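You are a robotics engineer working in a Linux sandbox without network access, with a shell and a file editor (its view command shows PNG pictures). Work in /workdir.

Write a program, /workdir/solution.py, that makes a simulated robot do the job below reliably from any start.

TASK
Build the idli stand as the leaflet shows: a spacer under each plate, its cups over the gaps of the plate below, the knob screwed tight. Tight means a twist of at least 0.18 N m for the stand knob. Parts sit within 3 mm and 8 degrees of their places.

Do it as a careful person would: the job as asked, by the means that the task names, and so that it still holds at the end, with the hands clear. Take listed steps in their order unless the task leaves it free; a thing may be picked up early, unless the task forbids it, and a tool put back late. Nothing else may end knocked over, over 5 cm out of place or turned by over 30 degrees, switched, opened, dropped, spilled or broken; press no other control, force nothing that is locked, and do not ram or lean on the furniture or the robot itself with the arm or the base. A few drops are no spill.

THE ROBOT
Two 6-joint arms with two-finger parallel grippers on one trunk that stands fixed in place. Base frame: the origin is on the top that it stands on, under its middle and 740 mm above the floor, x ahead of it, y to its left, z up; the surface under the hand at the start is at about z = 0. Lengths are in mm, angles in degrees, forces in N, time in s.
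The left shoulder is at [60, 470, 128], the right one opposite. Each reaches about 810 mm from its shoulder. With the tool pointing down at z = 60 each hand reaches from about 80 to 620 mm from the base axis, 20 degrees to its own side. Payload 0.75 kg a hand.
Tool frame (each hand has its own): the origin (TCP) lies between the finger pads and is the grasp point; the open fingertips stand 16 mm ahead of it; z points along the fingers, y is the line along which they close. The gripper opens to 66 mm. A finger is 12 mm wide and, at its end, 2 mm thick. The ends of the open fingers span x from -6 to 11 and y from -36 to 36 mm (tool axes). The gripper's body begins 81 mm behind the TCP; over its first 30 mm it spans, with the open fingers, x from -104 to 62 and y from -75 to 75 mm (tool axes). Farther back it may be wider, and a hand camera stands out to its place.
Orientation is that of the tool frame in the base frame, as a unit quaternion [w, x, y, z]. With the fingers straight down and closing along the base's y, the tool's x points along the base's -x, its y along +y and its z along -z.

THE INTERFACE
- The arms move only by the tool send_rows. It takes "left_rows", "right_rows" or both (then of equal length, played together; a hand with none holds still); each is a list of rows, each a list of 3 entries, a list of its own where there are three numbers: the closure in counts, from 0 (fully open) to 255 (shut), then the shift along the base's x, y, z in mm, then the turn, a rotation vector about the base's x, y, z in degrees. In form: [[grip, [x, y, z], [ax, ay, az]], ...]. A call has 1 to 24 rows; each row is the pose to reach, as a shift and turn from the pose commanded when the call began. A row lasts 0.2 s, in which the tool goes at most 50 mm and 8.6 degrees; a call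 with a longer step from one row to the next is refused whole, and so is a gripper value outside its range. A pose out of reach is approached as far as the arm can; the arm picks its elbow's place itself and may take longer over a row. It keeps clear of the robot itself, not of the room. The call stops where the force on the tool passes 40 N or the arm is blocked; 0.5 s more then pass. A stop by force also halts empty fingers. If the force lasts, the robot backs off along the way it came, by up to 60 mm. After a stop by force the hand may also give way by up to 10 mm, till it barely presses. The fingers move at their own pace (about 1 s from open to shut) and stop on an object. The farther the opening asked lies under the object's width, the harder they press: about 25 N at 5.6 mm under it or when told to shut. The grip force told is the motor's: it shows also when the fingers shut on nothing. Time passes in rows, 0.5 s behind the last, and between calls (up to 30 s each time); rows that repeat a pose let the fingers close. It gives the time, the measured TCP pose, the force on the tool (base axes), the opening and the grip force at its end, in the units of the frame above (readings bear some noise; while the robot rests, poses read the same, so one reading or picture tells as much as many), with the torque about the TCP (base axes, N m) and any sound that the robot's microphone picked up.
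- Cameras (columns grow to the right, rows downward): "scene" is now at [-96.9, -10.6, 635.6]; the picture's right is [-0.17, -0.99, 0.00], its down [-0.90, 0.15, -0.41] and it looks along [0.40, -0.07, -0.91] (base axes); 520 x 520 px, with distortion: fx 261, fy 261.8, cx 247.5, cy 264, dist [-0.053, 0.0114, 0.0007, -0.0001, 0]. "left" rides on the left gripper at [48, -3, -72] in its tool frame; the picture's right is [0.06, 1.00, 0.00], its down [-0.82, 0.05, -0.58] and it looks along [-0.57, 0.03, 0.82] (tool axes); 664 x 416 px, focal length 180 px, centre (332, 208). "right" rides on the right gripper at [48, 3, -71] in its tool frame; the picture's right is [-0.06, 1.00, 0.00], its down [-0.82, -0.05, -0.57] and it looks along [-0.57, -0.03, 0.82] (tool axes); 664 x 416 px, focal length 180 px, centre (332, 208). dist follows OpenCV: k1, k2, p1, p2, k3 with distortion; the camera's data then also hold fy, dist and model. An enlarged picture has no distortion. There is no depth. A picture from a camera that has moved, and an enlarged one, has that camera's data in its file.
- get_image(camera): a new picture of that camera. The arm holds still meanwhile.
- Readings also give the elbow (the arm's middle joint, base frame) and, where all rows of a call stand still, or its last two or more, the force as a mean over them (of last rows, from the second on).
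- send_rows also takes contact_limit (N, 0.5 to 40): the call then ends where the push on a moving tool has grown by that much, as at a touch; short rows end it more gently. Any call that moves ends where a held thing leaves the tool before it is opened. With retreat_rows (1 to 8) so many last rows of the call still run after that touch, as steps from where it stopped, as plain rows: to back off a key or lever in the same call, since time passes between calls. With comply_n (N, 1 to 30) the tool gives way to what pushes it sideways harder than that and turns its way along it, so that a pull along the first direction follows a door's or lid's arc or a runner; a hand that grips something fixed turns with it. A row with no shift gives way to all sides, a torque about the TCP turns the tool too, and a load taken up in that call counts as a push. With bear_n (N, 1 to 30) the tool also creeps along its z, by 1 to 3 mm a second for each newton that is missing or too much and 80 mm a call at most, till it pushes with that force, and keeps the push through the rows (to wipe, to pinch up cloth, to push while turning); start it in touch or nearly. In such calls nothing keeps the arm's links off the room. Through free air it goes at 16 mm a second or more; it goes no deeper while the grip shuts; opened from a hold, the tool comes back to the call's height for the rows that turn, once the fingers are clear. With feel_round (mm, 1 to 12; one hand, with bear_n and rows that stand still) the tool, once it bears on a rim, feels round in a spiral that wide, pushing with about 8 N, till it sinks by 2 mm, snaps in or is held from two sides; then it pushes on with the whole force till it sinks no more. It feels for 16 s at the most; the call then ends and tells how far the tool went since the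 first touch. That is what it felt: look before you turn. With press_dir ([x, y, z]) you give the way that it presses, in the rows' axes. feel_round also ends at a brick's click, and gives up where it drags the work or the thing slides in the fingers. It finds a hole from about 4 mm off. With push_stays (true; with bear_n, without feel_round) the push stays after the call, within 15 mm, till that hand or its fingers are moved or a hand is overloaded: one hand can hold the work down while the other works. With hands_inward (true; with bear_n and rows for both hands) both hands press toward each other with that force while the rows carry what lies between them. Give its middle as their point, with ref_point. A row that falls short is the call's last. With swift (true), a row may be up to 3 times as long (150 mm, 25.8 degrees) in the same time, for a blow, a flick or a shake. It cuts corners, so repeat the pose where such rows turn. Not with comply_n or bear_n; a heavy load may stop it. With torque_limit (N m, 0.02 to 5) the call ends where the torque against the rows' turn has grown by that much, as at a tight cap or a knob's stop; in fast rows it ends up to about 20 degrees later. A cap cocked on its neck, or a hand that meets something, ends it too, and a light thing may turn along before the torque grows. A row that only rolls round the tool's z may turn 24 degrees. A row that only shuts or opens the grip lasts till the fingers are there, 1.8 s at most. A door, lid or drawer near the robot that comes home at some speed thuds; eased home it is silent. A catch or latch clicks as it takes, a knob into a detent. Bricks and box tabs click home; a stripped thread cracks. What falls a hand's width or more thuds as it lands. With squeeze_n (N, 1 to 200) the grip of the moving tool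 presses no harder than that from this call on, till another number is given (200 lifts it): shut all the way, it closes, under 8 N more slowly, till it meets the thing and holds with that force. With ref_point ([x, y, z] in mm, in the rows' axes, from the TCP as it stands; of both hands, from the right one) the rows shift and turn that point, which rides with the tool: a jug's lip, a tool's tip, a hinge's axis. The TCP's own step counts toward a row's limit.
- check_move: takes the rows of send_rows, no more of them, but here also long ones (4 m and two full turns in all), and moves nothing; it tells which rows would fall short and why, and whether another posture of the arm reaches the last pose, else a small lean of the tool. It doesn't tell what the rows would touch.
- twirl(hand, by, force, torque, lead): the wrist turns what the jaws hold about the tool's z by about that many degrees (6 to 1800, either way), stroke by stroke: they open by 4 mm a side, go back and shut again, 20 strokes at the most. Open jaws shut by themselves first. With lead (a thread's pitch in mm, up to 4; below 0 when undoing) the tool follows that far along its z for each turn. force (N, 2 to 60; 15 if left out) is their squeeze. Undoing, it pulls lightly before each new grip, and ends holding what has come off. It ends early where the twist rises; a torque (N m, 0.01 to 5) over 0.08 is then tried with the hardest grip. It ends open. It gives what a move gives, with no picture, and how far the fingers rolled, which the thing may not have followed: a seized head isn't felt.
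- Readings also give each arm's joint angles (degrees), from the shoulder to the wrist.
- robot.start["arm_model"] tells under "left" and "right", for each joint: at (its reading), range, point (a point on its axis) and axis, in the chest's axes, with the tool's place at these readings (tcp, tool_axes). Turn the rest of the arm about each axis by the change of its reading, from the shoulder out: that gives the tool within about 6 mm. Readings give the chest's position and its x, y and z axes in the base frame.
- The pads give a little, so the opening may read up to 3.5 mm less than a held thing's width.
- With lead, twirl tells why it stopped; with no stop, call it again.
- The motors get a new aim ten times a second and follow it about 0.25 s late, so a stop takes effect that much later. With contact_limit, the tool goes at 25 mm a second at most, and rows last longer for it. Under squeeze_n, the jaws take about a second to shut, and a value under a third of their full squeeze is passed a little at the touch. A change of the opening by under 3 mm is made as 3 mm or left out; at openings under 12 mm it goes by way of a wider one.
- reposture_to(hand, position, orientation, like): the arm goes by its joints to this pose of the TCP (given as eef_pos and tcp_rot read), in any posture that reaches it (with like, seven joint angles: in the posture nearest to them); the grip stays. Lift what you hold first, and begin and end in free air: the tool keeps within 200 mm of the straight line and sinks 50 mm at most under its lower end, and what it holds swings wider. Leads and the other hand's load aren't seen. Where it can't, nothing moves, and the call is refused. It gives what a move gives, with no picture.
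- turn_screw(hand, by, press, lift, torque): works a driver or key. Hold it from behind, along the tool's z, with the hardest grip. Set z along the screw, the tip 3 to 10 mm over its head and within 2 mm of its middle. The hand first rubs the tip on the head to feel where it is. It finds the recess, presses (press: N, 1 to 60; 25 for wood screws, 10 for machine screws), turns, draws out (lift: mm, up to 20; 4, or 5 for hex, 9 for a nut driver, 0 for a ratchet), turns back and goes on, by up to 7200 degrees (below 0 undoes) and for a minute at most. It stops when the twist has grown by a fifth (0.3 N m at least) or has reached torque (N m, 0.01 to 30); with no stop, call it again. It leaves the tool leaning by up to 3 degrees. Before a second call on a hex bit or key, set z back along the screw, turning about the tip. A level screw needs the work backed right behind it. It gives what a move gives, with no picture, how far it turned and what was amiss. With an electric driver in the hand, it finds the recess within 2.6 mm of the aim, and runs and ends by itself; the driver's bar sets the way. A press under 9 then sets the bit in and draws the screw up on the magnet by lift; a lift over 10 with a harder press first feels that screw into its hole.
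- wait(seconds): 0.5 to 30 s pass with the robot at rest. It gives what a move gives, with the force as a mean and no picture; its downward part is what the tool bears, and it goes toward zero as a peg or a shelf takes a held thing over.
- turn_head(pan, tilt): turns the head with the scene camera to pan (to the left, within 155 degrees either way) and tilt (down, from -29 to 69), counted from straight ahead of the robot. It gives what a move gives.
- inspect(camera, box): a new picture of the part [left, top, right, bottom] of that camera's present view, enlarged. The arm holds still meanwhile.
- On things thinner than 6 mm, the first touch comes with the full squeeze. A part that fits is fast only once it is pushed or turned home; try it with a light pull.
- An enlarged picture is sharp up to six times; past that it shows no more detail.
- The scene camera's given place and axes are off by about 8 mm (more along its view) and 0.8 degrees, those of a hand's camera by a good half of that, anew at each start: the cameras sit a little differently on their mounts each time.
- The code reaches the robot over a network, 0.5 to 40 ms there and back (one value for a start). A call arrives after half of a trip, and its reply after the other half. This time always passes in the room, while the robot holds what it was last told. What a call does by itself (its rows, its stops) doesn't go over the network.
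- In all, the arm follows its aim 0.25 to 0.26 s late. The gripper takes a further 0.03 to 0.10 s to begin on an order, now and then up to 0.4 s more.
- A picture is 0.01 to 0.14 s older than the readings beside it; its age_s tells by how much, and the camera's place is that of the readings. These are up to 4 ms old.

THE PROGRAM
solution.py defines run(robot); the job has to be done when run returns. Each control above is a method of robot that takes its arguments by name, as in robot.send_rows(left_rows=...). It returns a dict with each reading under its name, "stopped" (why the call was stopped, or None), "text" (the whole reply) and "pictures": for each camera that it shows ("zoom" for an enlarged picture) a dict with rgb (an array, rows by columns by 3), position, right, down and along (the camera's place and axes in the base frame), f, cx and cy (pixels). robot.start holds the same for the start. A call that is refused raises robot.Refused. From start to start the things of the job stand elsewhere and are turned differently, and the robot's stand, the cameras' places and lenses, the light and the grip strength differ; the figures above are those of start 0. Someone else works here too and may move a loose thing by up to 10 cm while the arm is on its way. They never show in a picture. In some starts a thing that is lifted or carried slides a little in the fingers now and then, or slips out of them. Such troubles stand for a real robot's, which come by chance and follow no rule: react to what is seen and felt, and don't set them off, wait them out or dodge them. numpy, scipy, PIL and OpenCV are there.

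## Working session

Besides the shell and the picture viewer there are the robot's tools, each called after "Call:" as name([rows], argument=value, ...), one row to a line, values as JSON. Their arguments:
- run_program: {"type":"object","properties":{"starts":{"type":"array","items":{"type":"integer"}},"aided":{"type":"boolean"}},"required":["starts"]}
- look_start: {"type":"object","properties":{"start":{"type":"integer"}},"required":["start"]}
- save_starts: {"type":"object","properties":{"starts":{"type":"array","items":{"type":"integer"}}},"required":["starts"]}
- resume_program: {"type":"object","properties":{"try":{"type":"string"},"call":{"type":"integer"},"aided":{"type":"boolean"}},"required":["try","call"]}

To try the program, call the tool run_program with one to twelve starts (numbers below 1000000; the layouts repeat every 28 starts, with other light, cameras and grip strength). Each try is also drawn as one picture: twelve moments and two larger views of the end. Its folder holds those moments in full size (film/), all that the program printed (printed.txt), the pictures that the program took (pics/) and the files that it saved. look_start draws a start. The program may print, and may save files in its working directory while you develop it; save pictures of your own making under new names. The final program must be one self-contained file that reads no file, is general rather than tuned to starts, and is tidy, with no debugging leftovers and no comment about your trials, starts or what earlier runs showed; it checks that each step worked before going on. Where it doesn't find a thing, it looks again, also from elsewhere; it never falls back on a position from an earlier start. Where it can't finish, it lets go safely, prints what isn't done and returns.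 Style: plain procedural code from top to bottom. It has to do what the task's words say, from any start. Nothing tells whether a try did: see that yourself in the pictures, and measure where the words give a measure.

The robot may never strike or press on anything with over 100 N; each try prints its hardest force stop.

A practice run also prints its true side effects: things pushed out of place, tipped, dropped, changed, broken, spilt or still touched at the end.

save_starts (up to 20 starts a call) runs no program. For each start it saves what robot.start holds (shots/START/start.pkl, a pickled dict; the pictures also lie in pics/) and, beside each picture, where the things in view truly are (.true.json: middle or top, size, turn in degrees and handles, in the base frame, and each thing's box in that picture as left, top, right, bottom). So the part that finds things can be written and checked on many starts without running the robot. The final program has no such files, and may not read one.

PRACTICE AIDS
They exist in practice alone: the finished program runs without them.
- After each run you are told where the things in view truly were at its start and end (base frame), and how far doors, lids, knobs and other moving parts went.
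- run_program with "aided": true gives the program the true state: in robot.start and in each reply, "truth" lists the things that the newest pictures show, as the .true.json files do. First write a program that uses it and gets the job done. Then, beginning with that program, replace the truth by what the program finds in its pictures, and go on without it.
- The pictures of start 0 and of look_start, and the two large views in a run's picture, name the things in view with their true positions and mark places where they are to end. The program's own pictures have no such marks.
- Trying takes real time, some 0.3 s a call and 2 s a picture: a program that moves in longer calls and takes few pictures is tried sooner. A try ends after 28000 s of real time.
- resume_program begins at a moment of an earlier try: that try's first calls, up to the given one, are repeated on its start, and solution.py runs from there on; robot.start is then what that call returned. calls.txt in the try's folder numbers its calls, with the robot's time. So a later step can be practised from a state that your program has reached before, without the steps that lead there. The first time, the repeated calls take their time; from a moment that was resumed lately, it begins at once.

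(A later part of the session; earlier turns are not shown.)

Call:
run_program(starts=[169,171,172,174,176,178,179,181])

```text
start 169: the program ran to its end; ended at 879 s after 540 calls; force stops 0; side effects: none; picture: runs/029_start169/film.png
truly, at the start (base frame, mm): idli stand base middle [221.0, 47.0, 79.0], turned -79.0 degrees; spacer middle [286.0, 324.0, 8.0], turned 26.0 degrees; idli plate middle [125.0, 282.0, 13.0], turned -87.0 degrees; spacer middle [297.0, 264.0, 8.0], turned -17.0 degrees; idli plate middle [142.0, -241.0, 13.0], turned 121.0 degrees; spacer middle [248.0, -93.0, 8.0], turned 36.0 degrees; idli plate middle [422.0, -300.0, 13.0], turned 27.0 degrees; stand knob middle [392.0, 104.0, 17.0], turned 46.0 degrees; leaflet middle [569.0, 287.0, 133.0], turned -89.0 degrees
truly, at the end (base frame, mm): idli stand base middle [217.0, 50.0, 79.0], turned -79.0 degrees; spacer middle [217.0, 50.0, 120.0], turned -2.0 degrees; idli plate middle [217.0, 51.0, 65.0], turned -124.0 degrees; spacer middle [217.0, 50.0, 86.0], turned 43.0 degrees; idli plate middle [217.0, 51.0, 99.0], turned 100.0 degrees; spacer middle [216.0, 51.0, 52.0], turned 15.0 degrees; idli plate middle [216.0, 51.0, 133.0], turned 55.0 degrees; stand knob middle [217.0, 50.0, 162.0], turned -114.0 degrees; leaflet middle [569.0, 287.0, 133.0], turned -89.0 degrees
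shift topple spacer right 37 123 -13 [310. -80.   0.] 16.6
shift topple spacer left 37 -62 -13 [310. 240.   0.] 16.6
shift topple knob left 37 -69 -85 [390. 240.   0.] 30.1
shift ---- toppled
The stand is built and its knob is tight.

start 171: the program ran to its end; ended at 661 s after 453 calls; force stops 0; side effects: none; picture: runs/029_start171/film.png
truly, at the start (base frame, mm): idli stand base middle [179.0, -11.0, 79.0], turned -92.0 degrees; spacer middle [342.0, 232.0, 8.0], turned -155.0 degrees; idli plate middle [114.0, 234.0, 13.0], turned 65.0 degrees; spacer middle [369.0, 109.0, 8.0], turned 134.0 degrees; idli plate middle [142.0, -232.0, 13.0], turned 119.0 degrees; spacer middle [210.0, 376.0, 8.0], turned -102.0 degrees; idli plate middle [401.0, -218.0, 13.0], turned -164.0 degrees; stand knob middle [310.0, 27.0, 17.0], turned 164.0 degrees; leaflet middle [506.0, 237.0, 133.0], turned -90.0 degrees
truly, at the end (base frame, mm): idli stand base middle [198.0, -23.0, 79.0], turned -90.0 degrees; spacer middle [198.0, -22.0, 86.0], turned -175.0 degrees; idli plate middle [198.0, -22.0, 99.0], turned 89.0 degrees; spacer middle [198.0, -23.0, 52.0], turned 20.0 degrees; idli plate middle [198.0, -23.0, 65.0], turned 135.0 degrees; spacer middle [198.0, -22.0, 120.0], turned -50.0 degrees; idli plate middle [198.0, -23.0, 133.0], turned -136.0 degrees; stand knob middle [198.0, -23.0, 162.0], turned -148.0 degrees; leaflet middle [506.0, 237.0, 133.0], turned -90.0 degrees
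shift topple spacer left 37 -20 -62 [270. 200.   0.] 15.9
STOPPED stopped in row 4 (left hand): the held thing left the tool; the comman [277. 193.  38.] spacer
Trouble the left arm was stopped: stopped in row 4 (left hand): the held thing left the tool; the commanded pose is no
shift topple spacer left 37 -22 -93 [350. 200.   0.] 16.9
shift topple knob left 37 -131 -58 [270. 240.   0.] 30.2
shift ---- toppled
shift right -8 35 [19. -7.  0.] 1.0
The stand is built and its knob is tight.

start 172: the program ran to its end; ended at 807 s after 560 calls; force stops 0; side effects: none; picture: runs/029_start172/film.png
truly, at the start (base frame, mm): idli stand base middle [166.0, -59.0, 79.0], turned -90.0 degrees; spacer middle [252.0, 312.0, 8.0], turned -165.0 degrees; idli plate middle [88.0, 263.0, 13.0], turned -30.0 degrees; spacer middle [330.0, 113.0, 8.0], turned -6.0 degrees; idli plate middle [54.0, -272.0, 13.0], turned -176.0 degrees; spacer middle [360.0, -40.0, 8.0], turned -121.0 degrees; idli plate middle [442.0, -317.0, 13.0], turned 170.0 degrees; stand knob middle [288.0, 53.0, 17.0], turned -167.0 degrees; leaflet middle [514.0, 159.0, 133.0], turned -90.0 degrees
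truly, at the end (base frame, mm): idli stand base middle [196.0, -74.0, 79.0], turned -90.0 degrees; idli plate middle [196.0, -74.0, 99.0], turned -1.0 degrees; spacer middle [197.0, -74.0, 86.0], turned -87.0 degrees; idli plate middle [197.0, -74.0, 65.0], turned -136.0 degrees; spacer middle [196.0, -74.0, 52.0], turned -86.0 degrees; idli plate middle [196.0, -74.0, 133.0], turned -136.0 degrees; stand knob middle [196.0, -74.0, 162.0], turned 98.0 degrees; leaflet middle [514.0, 159.0, 133.0], turned -90.0 degrees
shift topple spacer right 37 75 -20 [ 350. -120.    0.] 15.9
shift topple spacer left 37 -72 -120 [350. 120.   0.] 15.7
shift topple knob left 37 -51 9 [230. 160.   0.] 30.2
shift ---- toppled
shift right -15 35 [ 28. -10.   0.] 1.2
STOPPED stopped in row 17 (left hand): the held thing left the tool; the comma [255.  36. 194.] spacer
Trouble: the left arm was stopped: stopped in row 17 (left hand): the held thing left the tool; the commanded 
STOPPED stopped in row 5 (right hand): the held thing left the tool; the comma [ 447. -314.  180.] plate
Trouble: the right arm was stopped: stopped in row 5 (right hand): the held thing left the tool; the commanded
STOPPED stopped in row 6 (right hand): the held thing left the tool; the comma [ 446. -320.  195.] plate
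Trouble: the right arm was stopped: stopped in row 6 (right hand): the held thing left the tool; the commanded
STOPPED stopped in row 5 (right hand): the held thing left the tool; the comma [ 446. -316.   53.] plate
Trouble: the right arm was stopped: stopped in row 5 (right hand): the held thing left the tool; the commanded
The stand is built and its knob is tight.

start 174: the program ran to its end; ended at 663 s after 439 calls; force stops 0; side effects: none; picture: runs/029_start174/film.png
truly, at the start (base frame, mm): idli stand base middle [220.0, -33.0, 79.0], turned -89.0 degrees; spacer middle [296.0, 155.0, 8.0], turned 173.0 degrees; idli plate middle [138.0, 263.0, 13.0], turned 110.0 degrees; spacer middle [339.0, 233.0, 8.0], turned -142.0 degrees; idli plate middle [136.0, -256.0, 13.0], turned -125.0 degrees; spacer middle [448.0, -98.0, 8.0], turned -142.0 degrees; idli plate middle [394.0, -272.0, 13.0], turned 96.0 degrees; stand knob middle [362.0, 128.0, 17.0], turned -12.0 degrees; leaflet middle [564.0, 207.0, 133.0], turned -90.0 degrees
truly, at the end (base frame, mm): idli stand base middle [219.0, -38.0, 79.0], turned -89.0 degrees; spacer middle [220.0, -39.0, 120.0], turned -168.0 degrees; idli plate middle [220.0, -39.0, 133.0], turned 45.0 degrees; spacer middle [219.0, -39.0, 86.0], turned 165.0 degrees; idli plate middle [219.0, -38.0, 65.0], turned -134.0 degrees; spacer middle [219.0, -38.0, 52.0], turned -52.0 degrees; idli plate middle [220.0, -38.0, 99.0], turned 91.0 degrees; stand knob middle [219.0, -38.0, 162.0], turned -130.0 degrees; leaflet middle [564.0, 207.0, 133.0], turned -90.0 degrees
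shift topple spacer left 37 -73 -81 [310. 320.   0.] 15.6
shift topple spacer right 37 4 -40 [390. -80.   0.] 16.7
shift topple knob left 37 -28 -6 [270. 160.   0.] 30.3
shift ---- toppled
The stand is built and its knob is tight.

start 176: the program ran to its end; ended at 612 s after 422 calls; force stops 0; side effects: none; picture: runs/029_start176/film.png
truly, at the start (base frame, mm): idli stand base middle [185.0, 0.0, 79.0], turned -90.0 degrees; spacer middle [260.0, 269.0, 8.0], turned -107.0 degrees; idli plate middle [71.0, 222.0, 13.0], turned -170.0 degrees; spacer middle [355.0, 189.0, 8.0], turned -132.0 degrees; idli plate middle [127.0, -267.0, 13.0], turned -17.0 degrees; spacer middle [306.0, -43.0, 8.0], turned -176.0 degrees; idli plate middle [380.0, -223.0, 13.0], turned 46.0 degrees; stand knob middle [294.0, 207.0, 17.0], turned -177.0 degrees; leaflet middle [519.0, 194.0, 133.0], turned -90.0 degrees
truly, at the end (base frame, mm): idli stand base middle [187.0, 2.0, 79.0], turned -90.0 degrees; spacer middle [187.0, 2.0, 86.0], turned -172.0 degrees; idli plate middle [187.0, 2.0, 65.0], turned -135.0 degrees; spacer middle [186.0, 2.0, 120.0], turned 109.0 degrees; idli plate middle [187.0, 2.0, 99.0], turned -90.0 degrees; spacer middle [187.0, 1.0, 52.0], turned 81.0 degrees; idli plate middle [187.0, 2.0, 133.0], turned 134.0 degrees; stand knob middle [187.0, 2.0, 162.0], turned 39.0 degrees; leaflet middle [519.0, 194.0, 133.0], turned -90.0 degrees
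shift not seen
shift topple spacer left 37 -14 -123 [350. 280.   0.] 15.9
STOPPED stopped in row 24 (left hand): the held thing left the tool; the comma [334. 260. 192.] spacer
Trouble the left arm was stopped: stopped in row 24 (left hand): the held thing left the tool; the commanded pose is n
shift topple knob left 37 -29 -11 [230. 160.   0.] 30.4
shift ---- toppled
The stand is built and its knob is tight.

start 178: the program ran to its end; ended at 648 s after 426 calls; force stops 0; side effects: none; picture: runs/029_start178/film.png
truly, at the start (base frame, mm): idli stand base middle [188.0, -42.0, 79.0], turned -88.0 degrees; spacer middle [283.0, 122.0, 8.0], turned -93.0 degrees; idli plate middle [156.0, 269.0, 13.0], turned 33.0 degrees; spacer middle [409.0, 129.0, 8.0], turned -77.0 degrees; idli plate middle [238.0, -280.0, 13.0], turned -105.0 degrees; spacer middle [359.0, 162.0, 8.0], turned 1.0 degrees; idli plate middle [512.0, -206.0, 13.0], turned 153.0 degrees; stand knob middle [224.0, 100.0, 17.0], turned 57.0 degrees; leaflet middle [550.0, 175.0, 133.0], turned -89.0 degrees
truly, at the end (base frame, mm): idli stand base middle [190.0, -44.0, 79.0], turned -89.0 degrees; spacer middle [190.0, -45.0, 120.0], turned -127.0 degrees; idli plate middle [190.0, -44.0, 99.0], turned 1.0 degrees; spacer middle [191.0, -44.0, 52.0], turned -157.0 degrees; idli plate middle [190.0, -43.0, 65.0], turned -134.0 degrees; spacer middle [190.0, -44.0, 86.0], turned -63.0 degrees; idli plate middle [191.0, -44.0, 133.0], turned -135.0 degrees; stand knob middle [190.0, -44.0, 162.0], turned 6.0 degrees; leaflet middle [550.0, 175.0, 133.0], turned -89.0 degrees
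shift topple spacer left 37 -118 -73 [310. 240.   0.] 15.8
shift topple spacer left 37 -27 -109 [390. 200.   0.] 15.8
shift topple knob left 37 -117 26 [230. 120.   0.] 30.2
shift ---- toppled
The stand is built and its knob is tight.

start 179: the program ran to its end; ended at 650 s after 440 calls; force stops 0; side effects: none; picture: runs/029_start179/film.png
truly, at the start (base frame, mm): idli stand base middle [260.0, 55.0, 79.0], turned -104.0 degrees; spacer middle [410.0, 359.0, 8.0], turned 12.0 degrees; idli plate middle [264.0, 361.0, 13.0], turned 159.0 degrees; spacer middle [456.0, 134.0, 8.0], turned -46.0 degrees; idli plate middle [143.0, -193.0, 13.0], turned -158.0 degrees; spacer middle [436.0, 287.0, 8.0], turned -115.0 degrees; idli plate middle [403.0, -184.0, 13.0], turned 105.0 degrees; stand knob middle [416.0, -13.0, 17.0], turned 59.0 degrees; leaflet middle [601.0, 196.0, 133.0], turned -87.0 degrees
truly, at the end (base frame, mm): idli stand base middle [260.0, 55.0, 79.0], turned -103.0 degrees; idli plate middle [259.0, 54.0, 133.0], turned 120.0 degrees; spacer middle [260.0, 55.0, 52.0], turned -86.0 degrees; idli plate middle [259.0, 55.0, 65.0], turned -149.0 degrees; spacer middle [260.0, 54.0, 86.0], turned -178.0 degrees; idli plate middle [259.0, 55.0, 99.0], turned 166.0 degrees; stand knob middle [260.0, 55.0, 162.0], turned 106.0 degrees; leaflet middle [601.0, 196.0, 133.0], turned -87.0 degrees
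shift topple spacer left 37 -31 47 [350. 200.   0.] 15.8
shift topple spacer left 37 14 -100 [390. 280.   0.] 16.7
shift topple knob right 37 32 -9 [ 230. -320.    0.] 29.9
shift ---- toppled
The stand is built and its knob is tight.

start 181: the program ran to its end; ended at 633 s after 439 calls; force stops 0; side effects: none; picture: runs/029_start181/film.png
truly, at the start (base frame, mm): idli stand base middle [355.0, 26.0, 79.0], turned -86.0 degrees; spacer middle [475.0, 16.0, 8.0], turned -122.0 degrees; idli plate middle [286.0, 353.0, 13.0], turned 14.0 degrees; spacer middle [241.0, 180.0, 8.0], turned -59.0 degrees; idli plate middle [286.0, -252.0, 13.0], turned -108.0 degrees; spacer middle [494.0, 284.0, 8.0], turned 15.0 degrees; idli plate middle [567.0, -205.0, 13.0], turned 120.0 degrees; stand knob middle [502.0, 229.0, 17.0], turned -2.0 degrees; leaflet middle [649.0, 273.0, 133.0], turned -92.0 degrees
truly, at the end (base frame, mm): idli stand base middle [295.0, 26.0, 79.0], turned -84.0 degrees; spacer middle [294.0, 26.0, 120.0], turned -94.0 degrees; idli plate middle [295.0, 26.0, 133.0], turned -40.0 degrees; spacer middle [294.0, 26.0, 52.0], turned -60.0 degrees; idli plate middle [295.0, 25.0, 65.0], turned -129.0 degrees; spacer middle [295.0, 26.0, 86.0], turned 12.0 degrees; idli plate middle [294.0, 26.0, 99.0], turned -175.0 degrees; stand knob middle [295.0, 26.0, 162.0], turned 34.0 degrees; leaflet middle [649.0, 273.0, 133.0], turned -92.0 degrees
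shift topple spacer left 37 -39 9 [230. 160.   0.] 16.0
STOPPED stopped in row 5 (left hand): the held thing left the tool; the comman [235. 178. 171.] spacer
Trouble the left arm was stopped: stopped in row 5 (left hand): the held thing left the tool; the commanded pose is no
shift topple knob left 37 -50 54 [430. 200.   0.] 30.0
shift ---- toppled
shift left 8 -57 [-60.   0.   0.] 0.3
STOPPED stopped in row 11 (left hand): the held thing left the tool; the comma [427. 203.  58.] knob
Trouble: the left arm was stopped: stopped in row 11 (left hand): the held thing left the tool; the commanded 
The stand is built and its knob is tight.
```

```bash
cd /workdir && ls runs | tail -30 && wc -l dev/p*.py && cat brief.sh && cat build.py
```

```text
026_start65
026_start86
026_start90
026_start97
027_start140
027_start141
027_start142
027_start143
027_start144
027_start145
027_start146
027_start147
027_start148
027_start149
027_start150
027_start151
028_start168
028_start170
028_start173
028_start175
028_start177
028_start180
029_start169
029_start171
029_start172
029_start174
029_start176
029_start178
029_start179
029_start181
   38 dev/p0_head.py
   88 dev/p1_geometry.py
  201 dev/p2_edges.py
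  186 dev/p3_things.py
  100 dev/p4_map.py
  225 dev/p5_arm.py
  256 dev/p6_look.py
  229 dev/p7_plan.py
  243 dev/p8_handle.py
  273 dev/p9_job.py
 1839 total
#!/bin/bash
# brief.sh runs/NNN*: condensed log
for d in "$@"; do echo "=== $d"; grep -E "^(spacer|plate|knob|shift|Trouble|While|STOPPED|OUT|The stand|Not done|Traceback|[A-Za-z]*Error|survey|relay|elsewhere|straighten|right )|examined|askew|  twist|fed|spacer shows|knob gap" $d/log.txt | cut -c1-170; done
import sys,glob,re
# usage: build.py final | build.py [-v] main.py
args=sys.argv[1:]; final='final' in args; verbose='-v' in args
files=sorted(glob.glob('/workdir/dev/p[0-9]*_*.py'))
extra=[a for a in args if a.endswith('.py')]
out=[]
for f in files+([] if final else ['/workdir/dev/debug.py'])+extra:
    for l in open(f).read().strip('\n').split('\n'):
        if l.endswith('#dbg2') and not verbose: continue
        if final and re.search(r'#dbg2?$',l): continue
        out.append(l)
    out+=['','']
open('/workdir/solution.py','w').write('\n'.join(out).rstrip('\n')+'\n')
compile(open('/workdir/solution.py').read(),'solution.py','exec')
print(len(out),'lines')
```

```bash
cd /workdir && for d in runs/029_*; do echo == $d; grep -n -i -E "right |examin|rests|righ" $d/log.txt | grep -v -E "^\d+:.*arm right" | head -20; done | cut -c1-200 | head -150
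```

```text
== runs/029_start169
24:  calib right [-0.2 -0.6  0.1  0.3  1.3 -0.8  1.1 -4.   0.1 -0.  -0.  -0. ] [-0.01  0.04 -0.01 -0.02 -0.01 -0.  ]
27:  calib right [-0.4 -0.7  0.1  0.3  1.2 -0.9  0.3 -3.9  0.1  0.   0.  -0. ] [ 0.01 -0.08  0.   -0.05  0.09  0.04]
30:  calib right [-0.3 -0.4  0.1 -0.2  0.3 -0.9 -2.8 -6.7  0.6 -0.4  0.6 -0. ] [-0.2   0.43  2.92  0.32 -0.16  0.  ]
33:  calib right [-0.4 -0.4  0.1 -0.1  0.4 -1.  -2.9 -6.6  0.5 -0.3  0.6 -0. ] [ 0.25 -0.08 -0.03 -0.    0.   -0.2 ]
38:shift topple spacer right 37 123 -13 [310. -80.   0.] 16.6
49:right knob left 37 -85 72 146 [390. 240.] -105 0
50:  rests knob [0.3, 0.39, 0.23]
52:  examined knob 72 [-1.9 -1.7  0. ] 0
53:  rests knob [0.37, 0.46, 0.3]
55:  examined knob 72 [ 0.  -0.5  0. ] 0
66:  rests spacer [0.18, 0.64]
68:  examined spacer 90 [ 3.9 -3.5  0. ] -12
70:right spacer right -30 -12 90 23 [310. -80.] 87 1.8
71:  rests spacer [0.29, 0.59]
73:  examined spacer 90 [1.  4.9 0. ] -3
74:  rests spacer [0.37, 0.6]
76:  examined spacer 90 [-0.6 -0.4  0. ] 0
78:  rests spacer [0.75, 0.32]
80:  examined spacer 0 [ 0. -0.  0.] 0
81:spacer right 8 87 83 0.7 t 215.5 call 141
== runs/029_start171
24:  calib right [-0.6 -1.2  0.6  2.3 -1.3  2.  -1.1 -8.1 -0.4 -0.1 -0.1  0. ] [ 0.01  0.08  0.05 -0.06 -0.    0.01]
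27:  calib right [-0.6 -1.1  0.6  2.4 -1.4  2.1 -0.8 -9.  -0.4  0.1 -0.1  0. ] [ 0.   -0.1   0.03 -0.06  0.01  0.06]
30:  calib right [ -0.6  -0.1  -0.2   2.2  -1.9   2.1  -4.1 -13.9  -0.3  -0.1   0.1   0. ] [ 0.01  0.04  1.87  0.26 -0.03  0.03]
33:  calib right [ -0.6  -0.2  -0.    2.3  -2.    2.   -4.  -13.7  -0.1  -0.1   0.2   0. ] [ 0.57  0.1  -0.02 -0.18 -0.09 -0.14]
61:shift right -8 35 [19. -7.  0.] 1.0
69:  rests spacer [0.25, 0.59]
71:  examined spacer 90 [5. 2. 0.] -63
73:right spacer left 30 -63 -90 -23 [230. 120.] 6 3.0
74:  rests spacer [0.27, 0.62]
76:  examined spacer 90 [-0.7  0.2  0. ] -3
77:  rests spacer [0.3, 0.64]
79:  examined spacer 90 [0.5 0.2 0. ] 3
81:  rests spacer [0.66, 0.32]
83:  examined spacer 0 [ 2.6 -0.7  0. ] 0
106:plate right 0 60 74 0.2 t 154.6 call 163
136:  rests spacer [0.24, 0.65]
138:  examined spacer 90 [2.5 1.5 0. ] 84
140:right spacer left -30 -96 90 23 [350. 120.] -20 2.0
141:  rests spacer [0.29, 0.64]
143:  examined spacer 90 [-0.  0.  0.] 3
== runs/029_start172
24:  calib right [-0.3  0.8 -0.2  1.6  1.9 -1.   9.9 -0.2  0.3 -0.1 -0.  -0. ] [-0.09  0.   -0.03  0.01 -0.07 -0.02]
27:  calib right [-0.9  0.2  0.2  1.8  2.3 -1.5 10.2  2.   0.6 -0.1  0.1 -0. ] [ 0.02  0.18 -0.07 -0.03 -0.02  0.02]
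30:  calib right [-0.8 -0.   0.1  2.1  2.4 -1.5 11.7  1.9 -0.4 -0.1  0.2 -0. ] [-0.38  0.07 -1.07 -0.14  0.05 -0.09]
33:  calib right [-0.7  0.   0.1  2.   2.2 -1.3 11.7  1.3 -0.1 -0.1  0.1 -0. ] [-0.06  0.15  0.36 -0.04  0.04  0.1 ]
38:shift topple spacer right 37 75 -20 [ 350. -120.    0.] 15.9
59:shift right -15 35 [ 28. -10.   0.] 1.2
67:  rests spacer [0.26, 0.53]
69:  examined spacer 90 [ 4.5 -2.9 -0. ] -18
71:right spacer right -30 -18 90 23 [ 350. -120.] 80 2.1
72:  rests spacer [0.27, 0.65]
74:  examined spacer 90 [-1.6  1.6  0. ] -3
75:  rests spacer [0.14, 0.64]
77:  examined spacer 90 [0.2 0.5 0. ] 0
79:  rests spacer [0.69, 0.38]
81:  examined spacer 0 [ 1.8 -1.3 -0. ] 0
82:spacer right 0 30 71 0.4 t 206.8 call 143
104:plate right -22 10 51 4.1 t 236.1 call 167
133:  rests spacer [0.24, 0.73]
135:  examined spacer 90 [2.4 1.7 0. ] 57
137:right spacer right 37 57 -90 -16 [ 350. -160.] -3 4.7
== runs/029_start174
24:  calib right [-0.3  0.  -0.1  4.5 -0.8  0.7  1.2  0.2 -0.  -0.1 -0.   0. ] [-0.01 -0.    0.   -0.01 -0.03  0.  ]
27:  calib right [-1.7 -0.2  0.1  4.5 -0.7 -0.6 -3.8  2.9 -0.1  0.   0.  -0. ] [-0.01  0.17 -0.05  0.01  0.1   0.05]
30:  calib right [-1.6  0.  -0.2  5.  -0.8 -0.6 -2.6 -0.1 -0.5  0.3  0.1 -0. ] [-0.23  0.05 -0.3  -0.12  0.01  0.01]
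33:  calib right [-1.6  0.  -0.3  4.8 -0.8 -0.5 -2.8 -0.4 -0.9  0.2  0.1 -0. ] [ 0.   -0.03  0.19 -0.2   0.16  0.08]
43:shift topple spacer right 37 4 -40 [390. -80.   0.] 16.7
59:  rests spacer [0.21, 0.71]
61:  examined spacer 90 [ 3. -1.  0.] -42
63:right spacer right -37 -42 90 16 [390. -40.] 83 2.8
64:  rests spacer [0.29, 0.52]
66:  examined spacer 90 [2.7 3.  0. ] 3
67:  rests spacer [0.34, 0.55]
69:  examined spacer 90 [-1.2 -2.3  0. ] -3
71:  rests spacer [0.72, 0.35]
73:  examined spacer 0 [ 0.2 -2.5  0. ] 0
74:spacer right 8 53 70 0.5 t 180.2 call 126
96:plate right 0 70 61 0.0 t 206.8 call 147
125:  rests spacer [0.62, 0.34]
127:  examined spacer 0 [ 2.5 -0.5 -0. ] 0
150:plate right 0 51 45 0.2 t 238.1 call 193
179:  rests spacer [0.22, 0.62]
== runs/029_start176
24:  calib right [-0.2 -0.9  0.5 -0.9 -1.2 -0.3 -0.1 -5.7 -0.4 -0.  -0.1 -0. ] [ 0.    0.05  0.04 -0.04  0.01 -0.  ]
27:  calib right [ 0.5 -0.2  0.1 -1.  -1.3  0.4  0.9 -8.8 -0.2 -0.  -0.1  0. ] [ 0.01 -0.17  0.1   0.06 -0.03  0.02]
30:  calib right [ 0.5 -0.2  0.1 -0.8 -1.1  0.4  2.  -8.2 -0.6  0.1 -0.2  0. ] [-0.02 -0.16 -0.07  0.01 -0.01  0.05]
33:  calib right [ 0.5 -0.2  0.1 -0.8 -1.1  0.4  1.8 -8.2 -0.6  0.1 -0.2  0. ] [ 0.31  0.    0.01 -0.03  0.06 -0.01]
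60:  rests spacer [0.72, 0.22]
62:  examined spacer 0 [ 1. -0. -0.] 0
63:spacer right -8 122 34 1.3 t 121.5 call 100
114:  rests spacer [0.66, 0.39]
116:  examined spacer 0 [0. 1. 0.] 0
139:plate right -8 80 7 1.0 t 151.7 call 176
169:  rests spacer [0.25, 0.52]
171:  examined spacer 90 [3.5 6.5 0. ] 6
173:right spacer left 37 6 -90 -16 [310. 320.] -61 1.9
174:  rests spacer [0.33, 0.64]
176:  examined spacer 90 [1.9 0.7 0. ] -3
177:  rests spacer [0.39, 0.69]
179:  examined spacer 90 [ 0.  -0.5  0. ] 0
181:  rests spacer [0.67, 0.44]
183:  examined spacer 0 [6.4 1.8 0. ] 0
206:plate right 8 26 116 0.6 t 257.7 call 248
== runs/029_start178
24:  calib right [-0.7 -0.4  0.2  3.3  1.   1.5 -0.2 -3.9  0.  -0.1 -0.   0. ] [ 0.    0.04 -0.   -0.03 -0.02  0.01]
27:  calib right [-1.2 -0.2  0.1  3.3  0.8  1.  -3.2 -3.3  0.1  0.   0.   0. ] [ 0.01  0.13  0.19 -0.06  0.16  0.02]
30:  calib right [-1.2 -0.2  0.   3.4  0.9  1.  -2.9 -3.4 -0.1  0.1 -0.1  0. ] [ 0.02 -0.05  0.15 -0.1   0.07  0.01]
33:  calib right [-1.2 -0.2  0.1  3.4  0.8  1.  -2.9 -3.6  0.2  0.1 -0.1  0. ] [ 0.15  0.23  0.22  0.03  0.04 -0.01]
59:  rests spacer [0.7, 0.42]
61:  examined spacer 0 [-0.5  0.5  0. ] 0
84:plate right -8 58 29 0.6 t 52.5 call 131
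113:  rests spacer [0.25, 0.56]
115:  examined spacer 90 [2.5 1.9 0. ] -75
117:right spacer left -37 -75 90 16 [350. 280.] -63 2.1
118:  rests spacer [0.29, 0.61]
120:  examined spacer 90 [ 1.1 -0.2  0. ] 3
121:  rests spacer [0.3, 0.58]
123:  examined spacer 90 [ 0. -0.  0.] -3
125:  rests spacer [0.24, 0.77]
127:  examined spacer 90 [3. 2. 0.] 69
129:right spacer left -30 249 90 23 [390. 160.] -13 2.0
130:  rests spacer [0.37, 0.59]
132:  examined spacer 90 [ 2.6 -1.5  0. ] 0
133:  rests spacer [0.31, 0.72]
== runs/029_start179
24:  calib right [-0.3 -0.2  0.2  1.8  1.1 -0.7  2.5 -3.1  0.  -0.1 -0.  -0. ] [-0.02  0.03 -0.   -0.02 -0.03 -0.01]
27:  calib right [-0.7 -0.2  0.2  1.9  1.1 -1.1  1.  -2.5  0.  -0.  -0.  -0. ] [-0.01  0.03 -0.    0.03  0.02 -0.01]
30:  calib right [-0.7 -0.2  0.   1.9  1.4 -1.   2.1 -2.3 -0.6 -0.  -0.2 -0. ] [-0.08 -0.02  0.13 -0.14 -0.07 -0.04]
33:  calib right [-0.6 -0.1 -0.   1.9  1.4 -1.   1.9 -2.6 -0.6 -0.1 -0.3 -0. ] [ 0.16  0.03 -0.09 -0.13  0.15 -0.08]
48:shift topple knob right 37 32 -9 [ 230. -320.    0.] 29.9
59:  rests spacer [0.21, 0.64]
61:  examined spacer 90 [ 1.6  1.6 -0. ] 48
63:right spacer left -30 48 90 23 [430. 120.] -53 2.6
64:  rests spacer [0.2, 0.67]
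66:  examined spacer 90 [ 0.4 -0.3 -0. ] 0
67:  rests spacer [0.19, 0.68]
69:  examined spacer 90 [ 0.4 -0.3 -0. ] 0
71:  rests spacer [0.67, 0.36]
73:  examined spacer 0 [-0.3  2.9 -0. ] 0
96:plate right 15 84 93 1.2 t 133.5 call 147
125:  rests spacer [0.23, 0.66]
127:  examined spacer 90 [ 5.6  1.4 -0. ] 78
129:right spacer left -30 -102 90 23 [430. 160.] -50 4.5
130:  rests spacer [0.24, 0.66]
132:  examined spacer 90 [-1.6 -0.2 -0. ] 3
== runs/029_start181
24:  calib right [ 0.2 -1.1  1.   0.8 -2.6  0.8 -8.8 -5.7 -0.7 -0.  -0.1  0. ] [ 0.08  0.05  0.08 -0.05  0.06  0.  ]
27:  calib right [ -0.8  -0.1  -0.1   0.9  -2.5  -0.3 -16.5  -5.4  -0.8   0.1  -0.2  -0. ] [ 0.07  0.28  0.18  0.05  0.17 -0.05]grep: warning: stray \ before d
grep: warning: stray \ before d
grep: warning: stray \ before d
grep: warning: stray \ before d
grep: warning: stray \ before d
grep: warning: stray \ before d
grep: warning: stray \ before d
grep: warning: stray \ before d
```

```bash
cd /workdir && for d in runs/029_*; do echo == $d; grep -E "^(shift topple|right |While|Trouble|The stand|Not done|STOPPED|knob )" $d/log.txt | cut -c1-150; done
```

```text
== runs/029_start169
shift topple spacer right 37 123 -13 [310. -80.   0.] 16.6
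shift topple spacer left 37 -62 -13 [310. 240.   0.] 16.6
shift topple knob left 37 -69 -85 [390. 240.   0.] 30.1
right knob left 37 -85 72 146 [390. 240.] -105 0
right spacer right -30 -12 90 23 [310. -80.] 87 1.8
right spacer left -30 -12 90 23 [270. 240.] -18 1.6
right knob left 37 300 -180 -106 [390. 240.] -85 0.6
right knob left 37 278 -72 2 [390. 240.] -85 1.0
right knob left 37 348 -180 -106 [390. 240.] -85 0.5
right knob left 37 290 -72 2 [390. 240.] -85 0.7
right knob left 37 29 -72 2 [390. 280.] -80 1.6
right knob left 37 8 -72 2 [390. 280.] -80 0.8
right knob left 37 350 -180 -106 [390. 280.] -80 0.5
right knob left 37 286 -72 2 [390. 280.] -80 0.9
right knob left 37 356 -180 -106 [390. 280.] -80 0.5
right knob left 37 295 -72 2 [390. 280.] -80 0.7
knob left 0 -30 -70 0.0 t 668.9 call 412
The stand is built and its knob is tight.
== runs/029_start171
shift topple spacer left 37 -20 -62 [270. 200.   0.] 15.9
STOPPED stopped in row 4 (left hand): the held thing left the tool; the comman [277. 193.  38.] spacer
Trouble the left arm was stopped: stopped in row 4 (left hand): the held thing left the tool; the commanded pose is now the measured one
shift topple spacer left 37 -22 -93 [350. 200.   0.] 16.9
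shift topple knob left 37 -131 -58 [270. 240.   0.] 30.2
right spacer left 30 -63 -90 -23 [230. 120.] 6 3.0
right spacer left -30 -96 90 23 [350. 120.] -20 2.0
right knob left -37 -60 72 -2 [270. 240.] -18 0.7
knob left 8 -48 -94 0.4 t 465.9 call 328
The stand is built and its knob is tight.
== runs/029_start172
shift topple spacer right 37 75 -20 [ 350. -120.    0.] 15.9
shift topple spacer left 37 -72 -120 [350. 120.   0.] 15.7
shift topple knob left 37 -51 9 [230. 160.   0.] 30.2
right spacer right -30 -18 90 23 [ 350. -120.] 80 2.1
right spacer right 37 57 -90 -16 [ 350. -160.] -3 4.7
STOPPED stopped in row 17 (left hand): the held thing left the tool; the comma [255.  36. 194.] spacer
Trouble: the left arm was stopped: stopped in row 17 (left hand): the held thing left the tool; the commanded pose is now the measured one
right spacer left -30 222 90 23 [350. 200.] -73 2.7
STOPPED stopped in row 5 (right hand): the held thing left the tool; the comma [ 447. -314.  180.] plate
Trouble: the right arm was stopped: stopped in row 5 (right hand): the held thing left the tool; the commanded pose is now the measured one
STOPPED stopped in row 6 (right hand): the held thing left the tool; the comma [ 446. -320.  195.] plate
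Trouble: the right arm was stopped: stopped in row 6 (right hand): the held thing left the tool; the commanded pose is now the measured one
STOPPED stopped in row 5 (right hand): the held thing left the tool; the comma [ 446. -316.   53.] plate
Trouble: the right arm was stopped: stopped in row 5 (right hand): the held thing left the tool; the commanded pose is now the measured one
right knob left -37 9 72 -2 [230. 160.] -91 0.9
knob left 15 -61 -95 1.3 t 604.1 call 437
The stand is built and its knob is tight.
== runs/029_start174
shift topple spacer left 37 -73 -81 [310. 320.   0.] 15.6
shift topple spacer right 37 4 -40 [390. -80.   0.] 16.7
shift topple knob left 37 -28 -6 [270. 160.   0.] 30.3
right spacer right -37 -42 90 16 [390. -40.] 83 2.8
right spacer left 37 -84 -90 -16 [310. 320.] -41 2.2
right knob left -37 -9 72 -2 [270. 160.] -86 0.7
knob left 8 -56 -92 0.5 t 442.0 call 305
The stand is built and its knob is tight.
== runs/029_start176
shift topple spacer left 37 -14 -123 [350. 280.   0.] 15.9
STOPPED stopped in row 24 (left hand): the held thing left the tool; the comma [334. 260. 192.] spacer
Trouble the left arm was stopped: stopped in row 24 (left hand): the held thing left the tool; the commanded pose is now the measured one
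shift topple knob left 37 -29 -11 [230. 160.   0.] 30.4
right spacer left 37 6 -90 -16 [310. 320.] -61 1.9
right knob left -37 -9 72 -2 [230. 160.] -91 0.7
knob left 15 -51 -95 1.5 t 397.6 call 290
The stand is built and its knob is tight.
== runs/029_start178
shift topple spacer left 37 -118 -73 [310. 240.   0.] 15.8
shift topple spacer left 37 -27 -109 [390. 200.   0.] 15.8
shift topple knob left 37 -117 26 [230. 120.   0.] 30.2
right spacer left -37 -75 90 16 [350. 280.] -63 2.1
right spacer left -30 249 90 23 [390. 160.] -13 2.0
right knob left -37 27 72 -2 [230. 120.] -94 1.2
knob left 22 -54 -106 2.0 t 446.3 call 305
The stand is built and its knob is tight.
== runs/029_start179
shift topple spacer left 37 -31 47 [350. 200.   0.] 15.8
shift topple spacer left 37 14 -100 [390. 280.   0.] 16.7
shift topple knob right 37 32 -9 [ 230. -320.    0.] 29.9
right spacer left -30 48 90 23 [430. 120.] -53 2.6
right spacer left -30 -102 90 23 [430. 160.] -50 4.5
right knob right -37 93 72 -2 [ 270. -240.] 78 1.0
right knob right -37 -9 72 -2 [ 310. -320.] 61 1.1
knob right 15 31 69 0.8 t 446.1 call 313
The stand is built and its knob is tight.
== runs/029_start181
shift topple spacer left 37 -39 9 [230. 160.   0.] 16.0
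STOPPED stopped in row 5 (left hand): the held thing left the tool; the comman [235. 178. 171.] spacer
Trouble the left arm was stopped: stopped in row 5 (left hand): the held thing left the tool; the commanded pose is now the measured one
shift topple knob left 37 -50 54 [430. 200.   0.] 30.0
right knob left -37 57 72 -2 [430. 200.] -66 1.3
STOPPED stopped in row 11 (left hand): the held thing left the tool; the comma [427. 203.  58.] knob
Trouble: the left arm was stopped: stopped in row 11 (left hand): the held thing left the tool; the commanded pose is now the measured one
right knob left 37 279 -72 2 [350. 160.] 3 5.4
knob left -22 23 27 3.2 t 406.7 call 297
The stand is built and its knob is tight.
```

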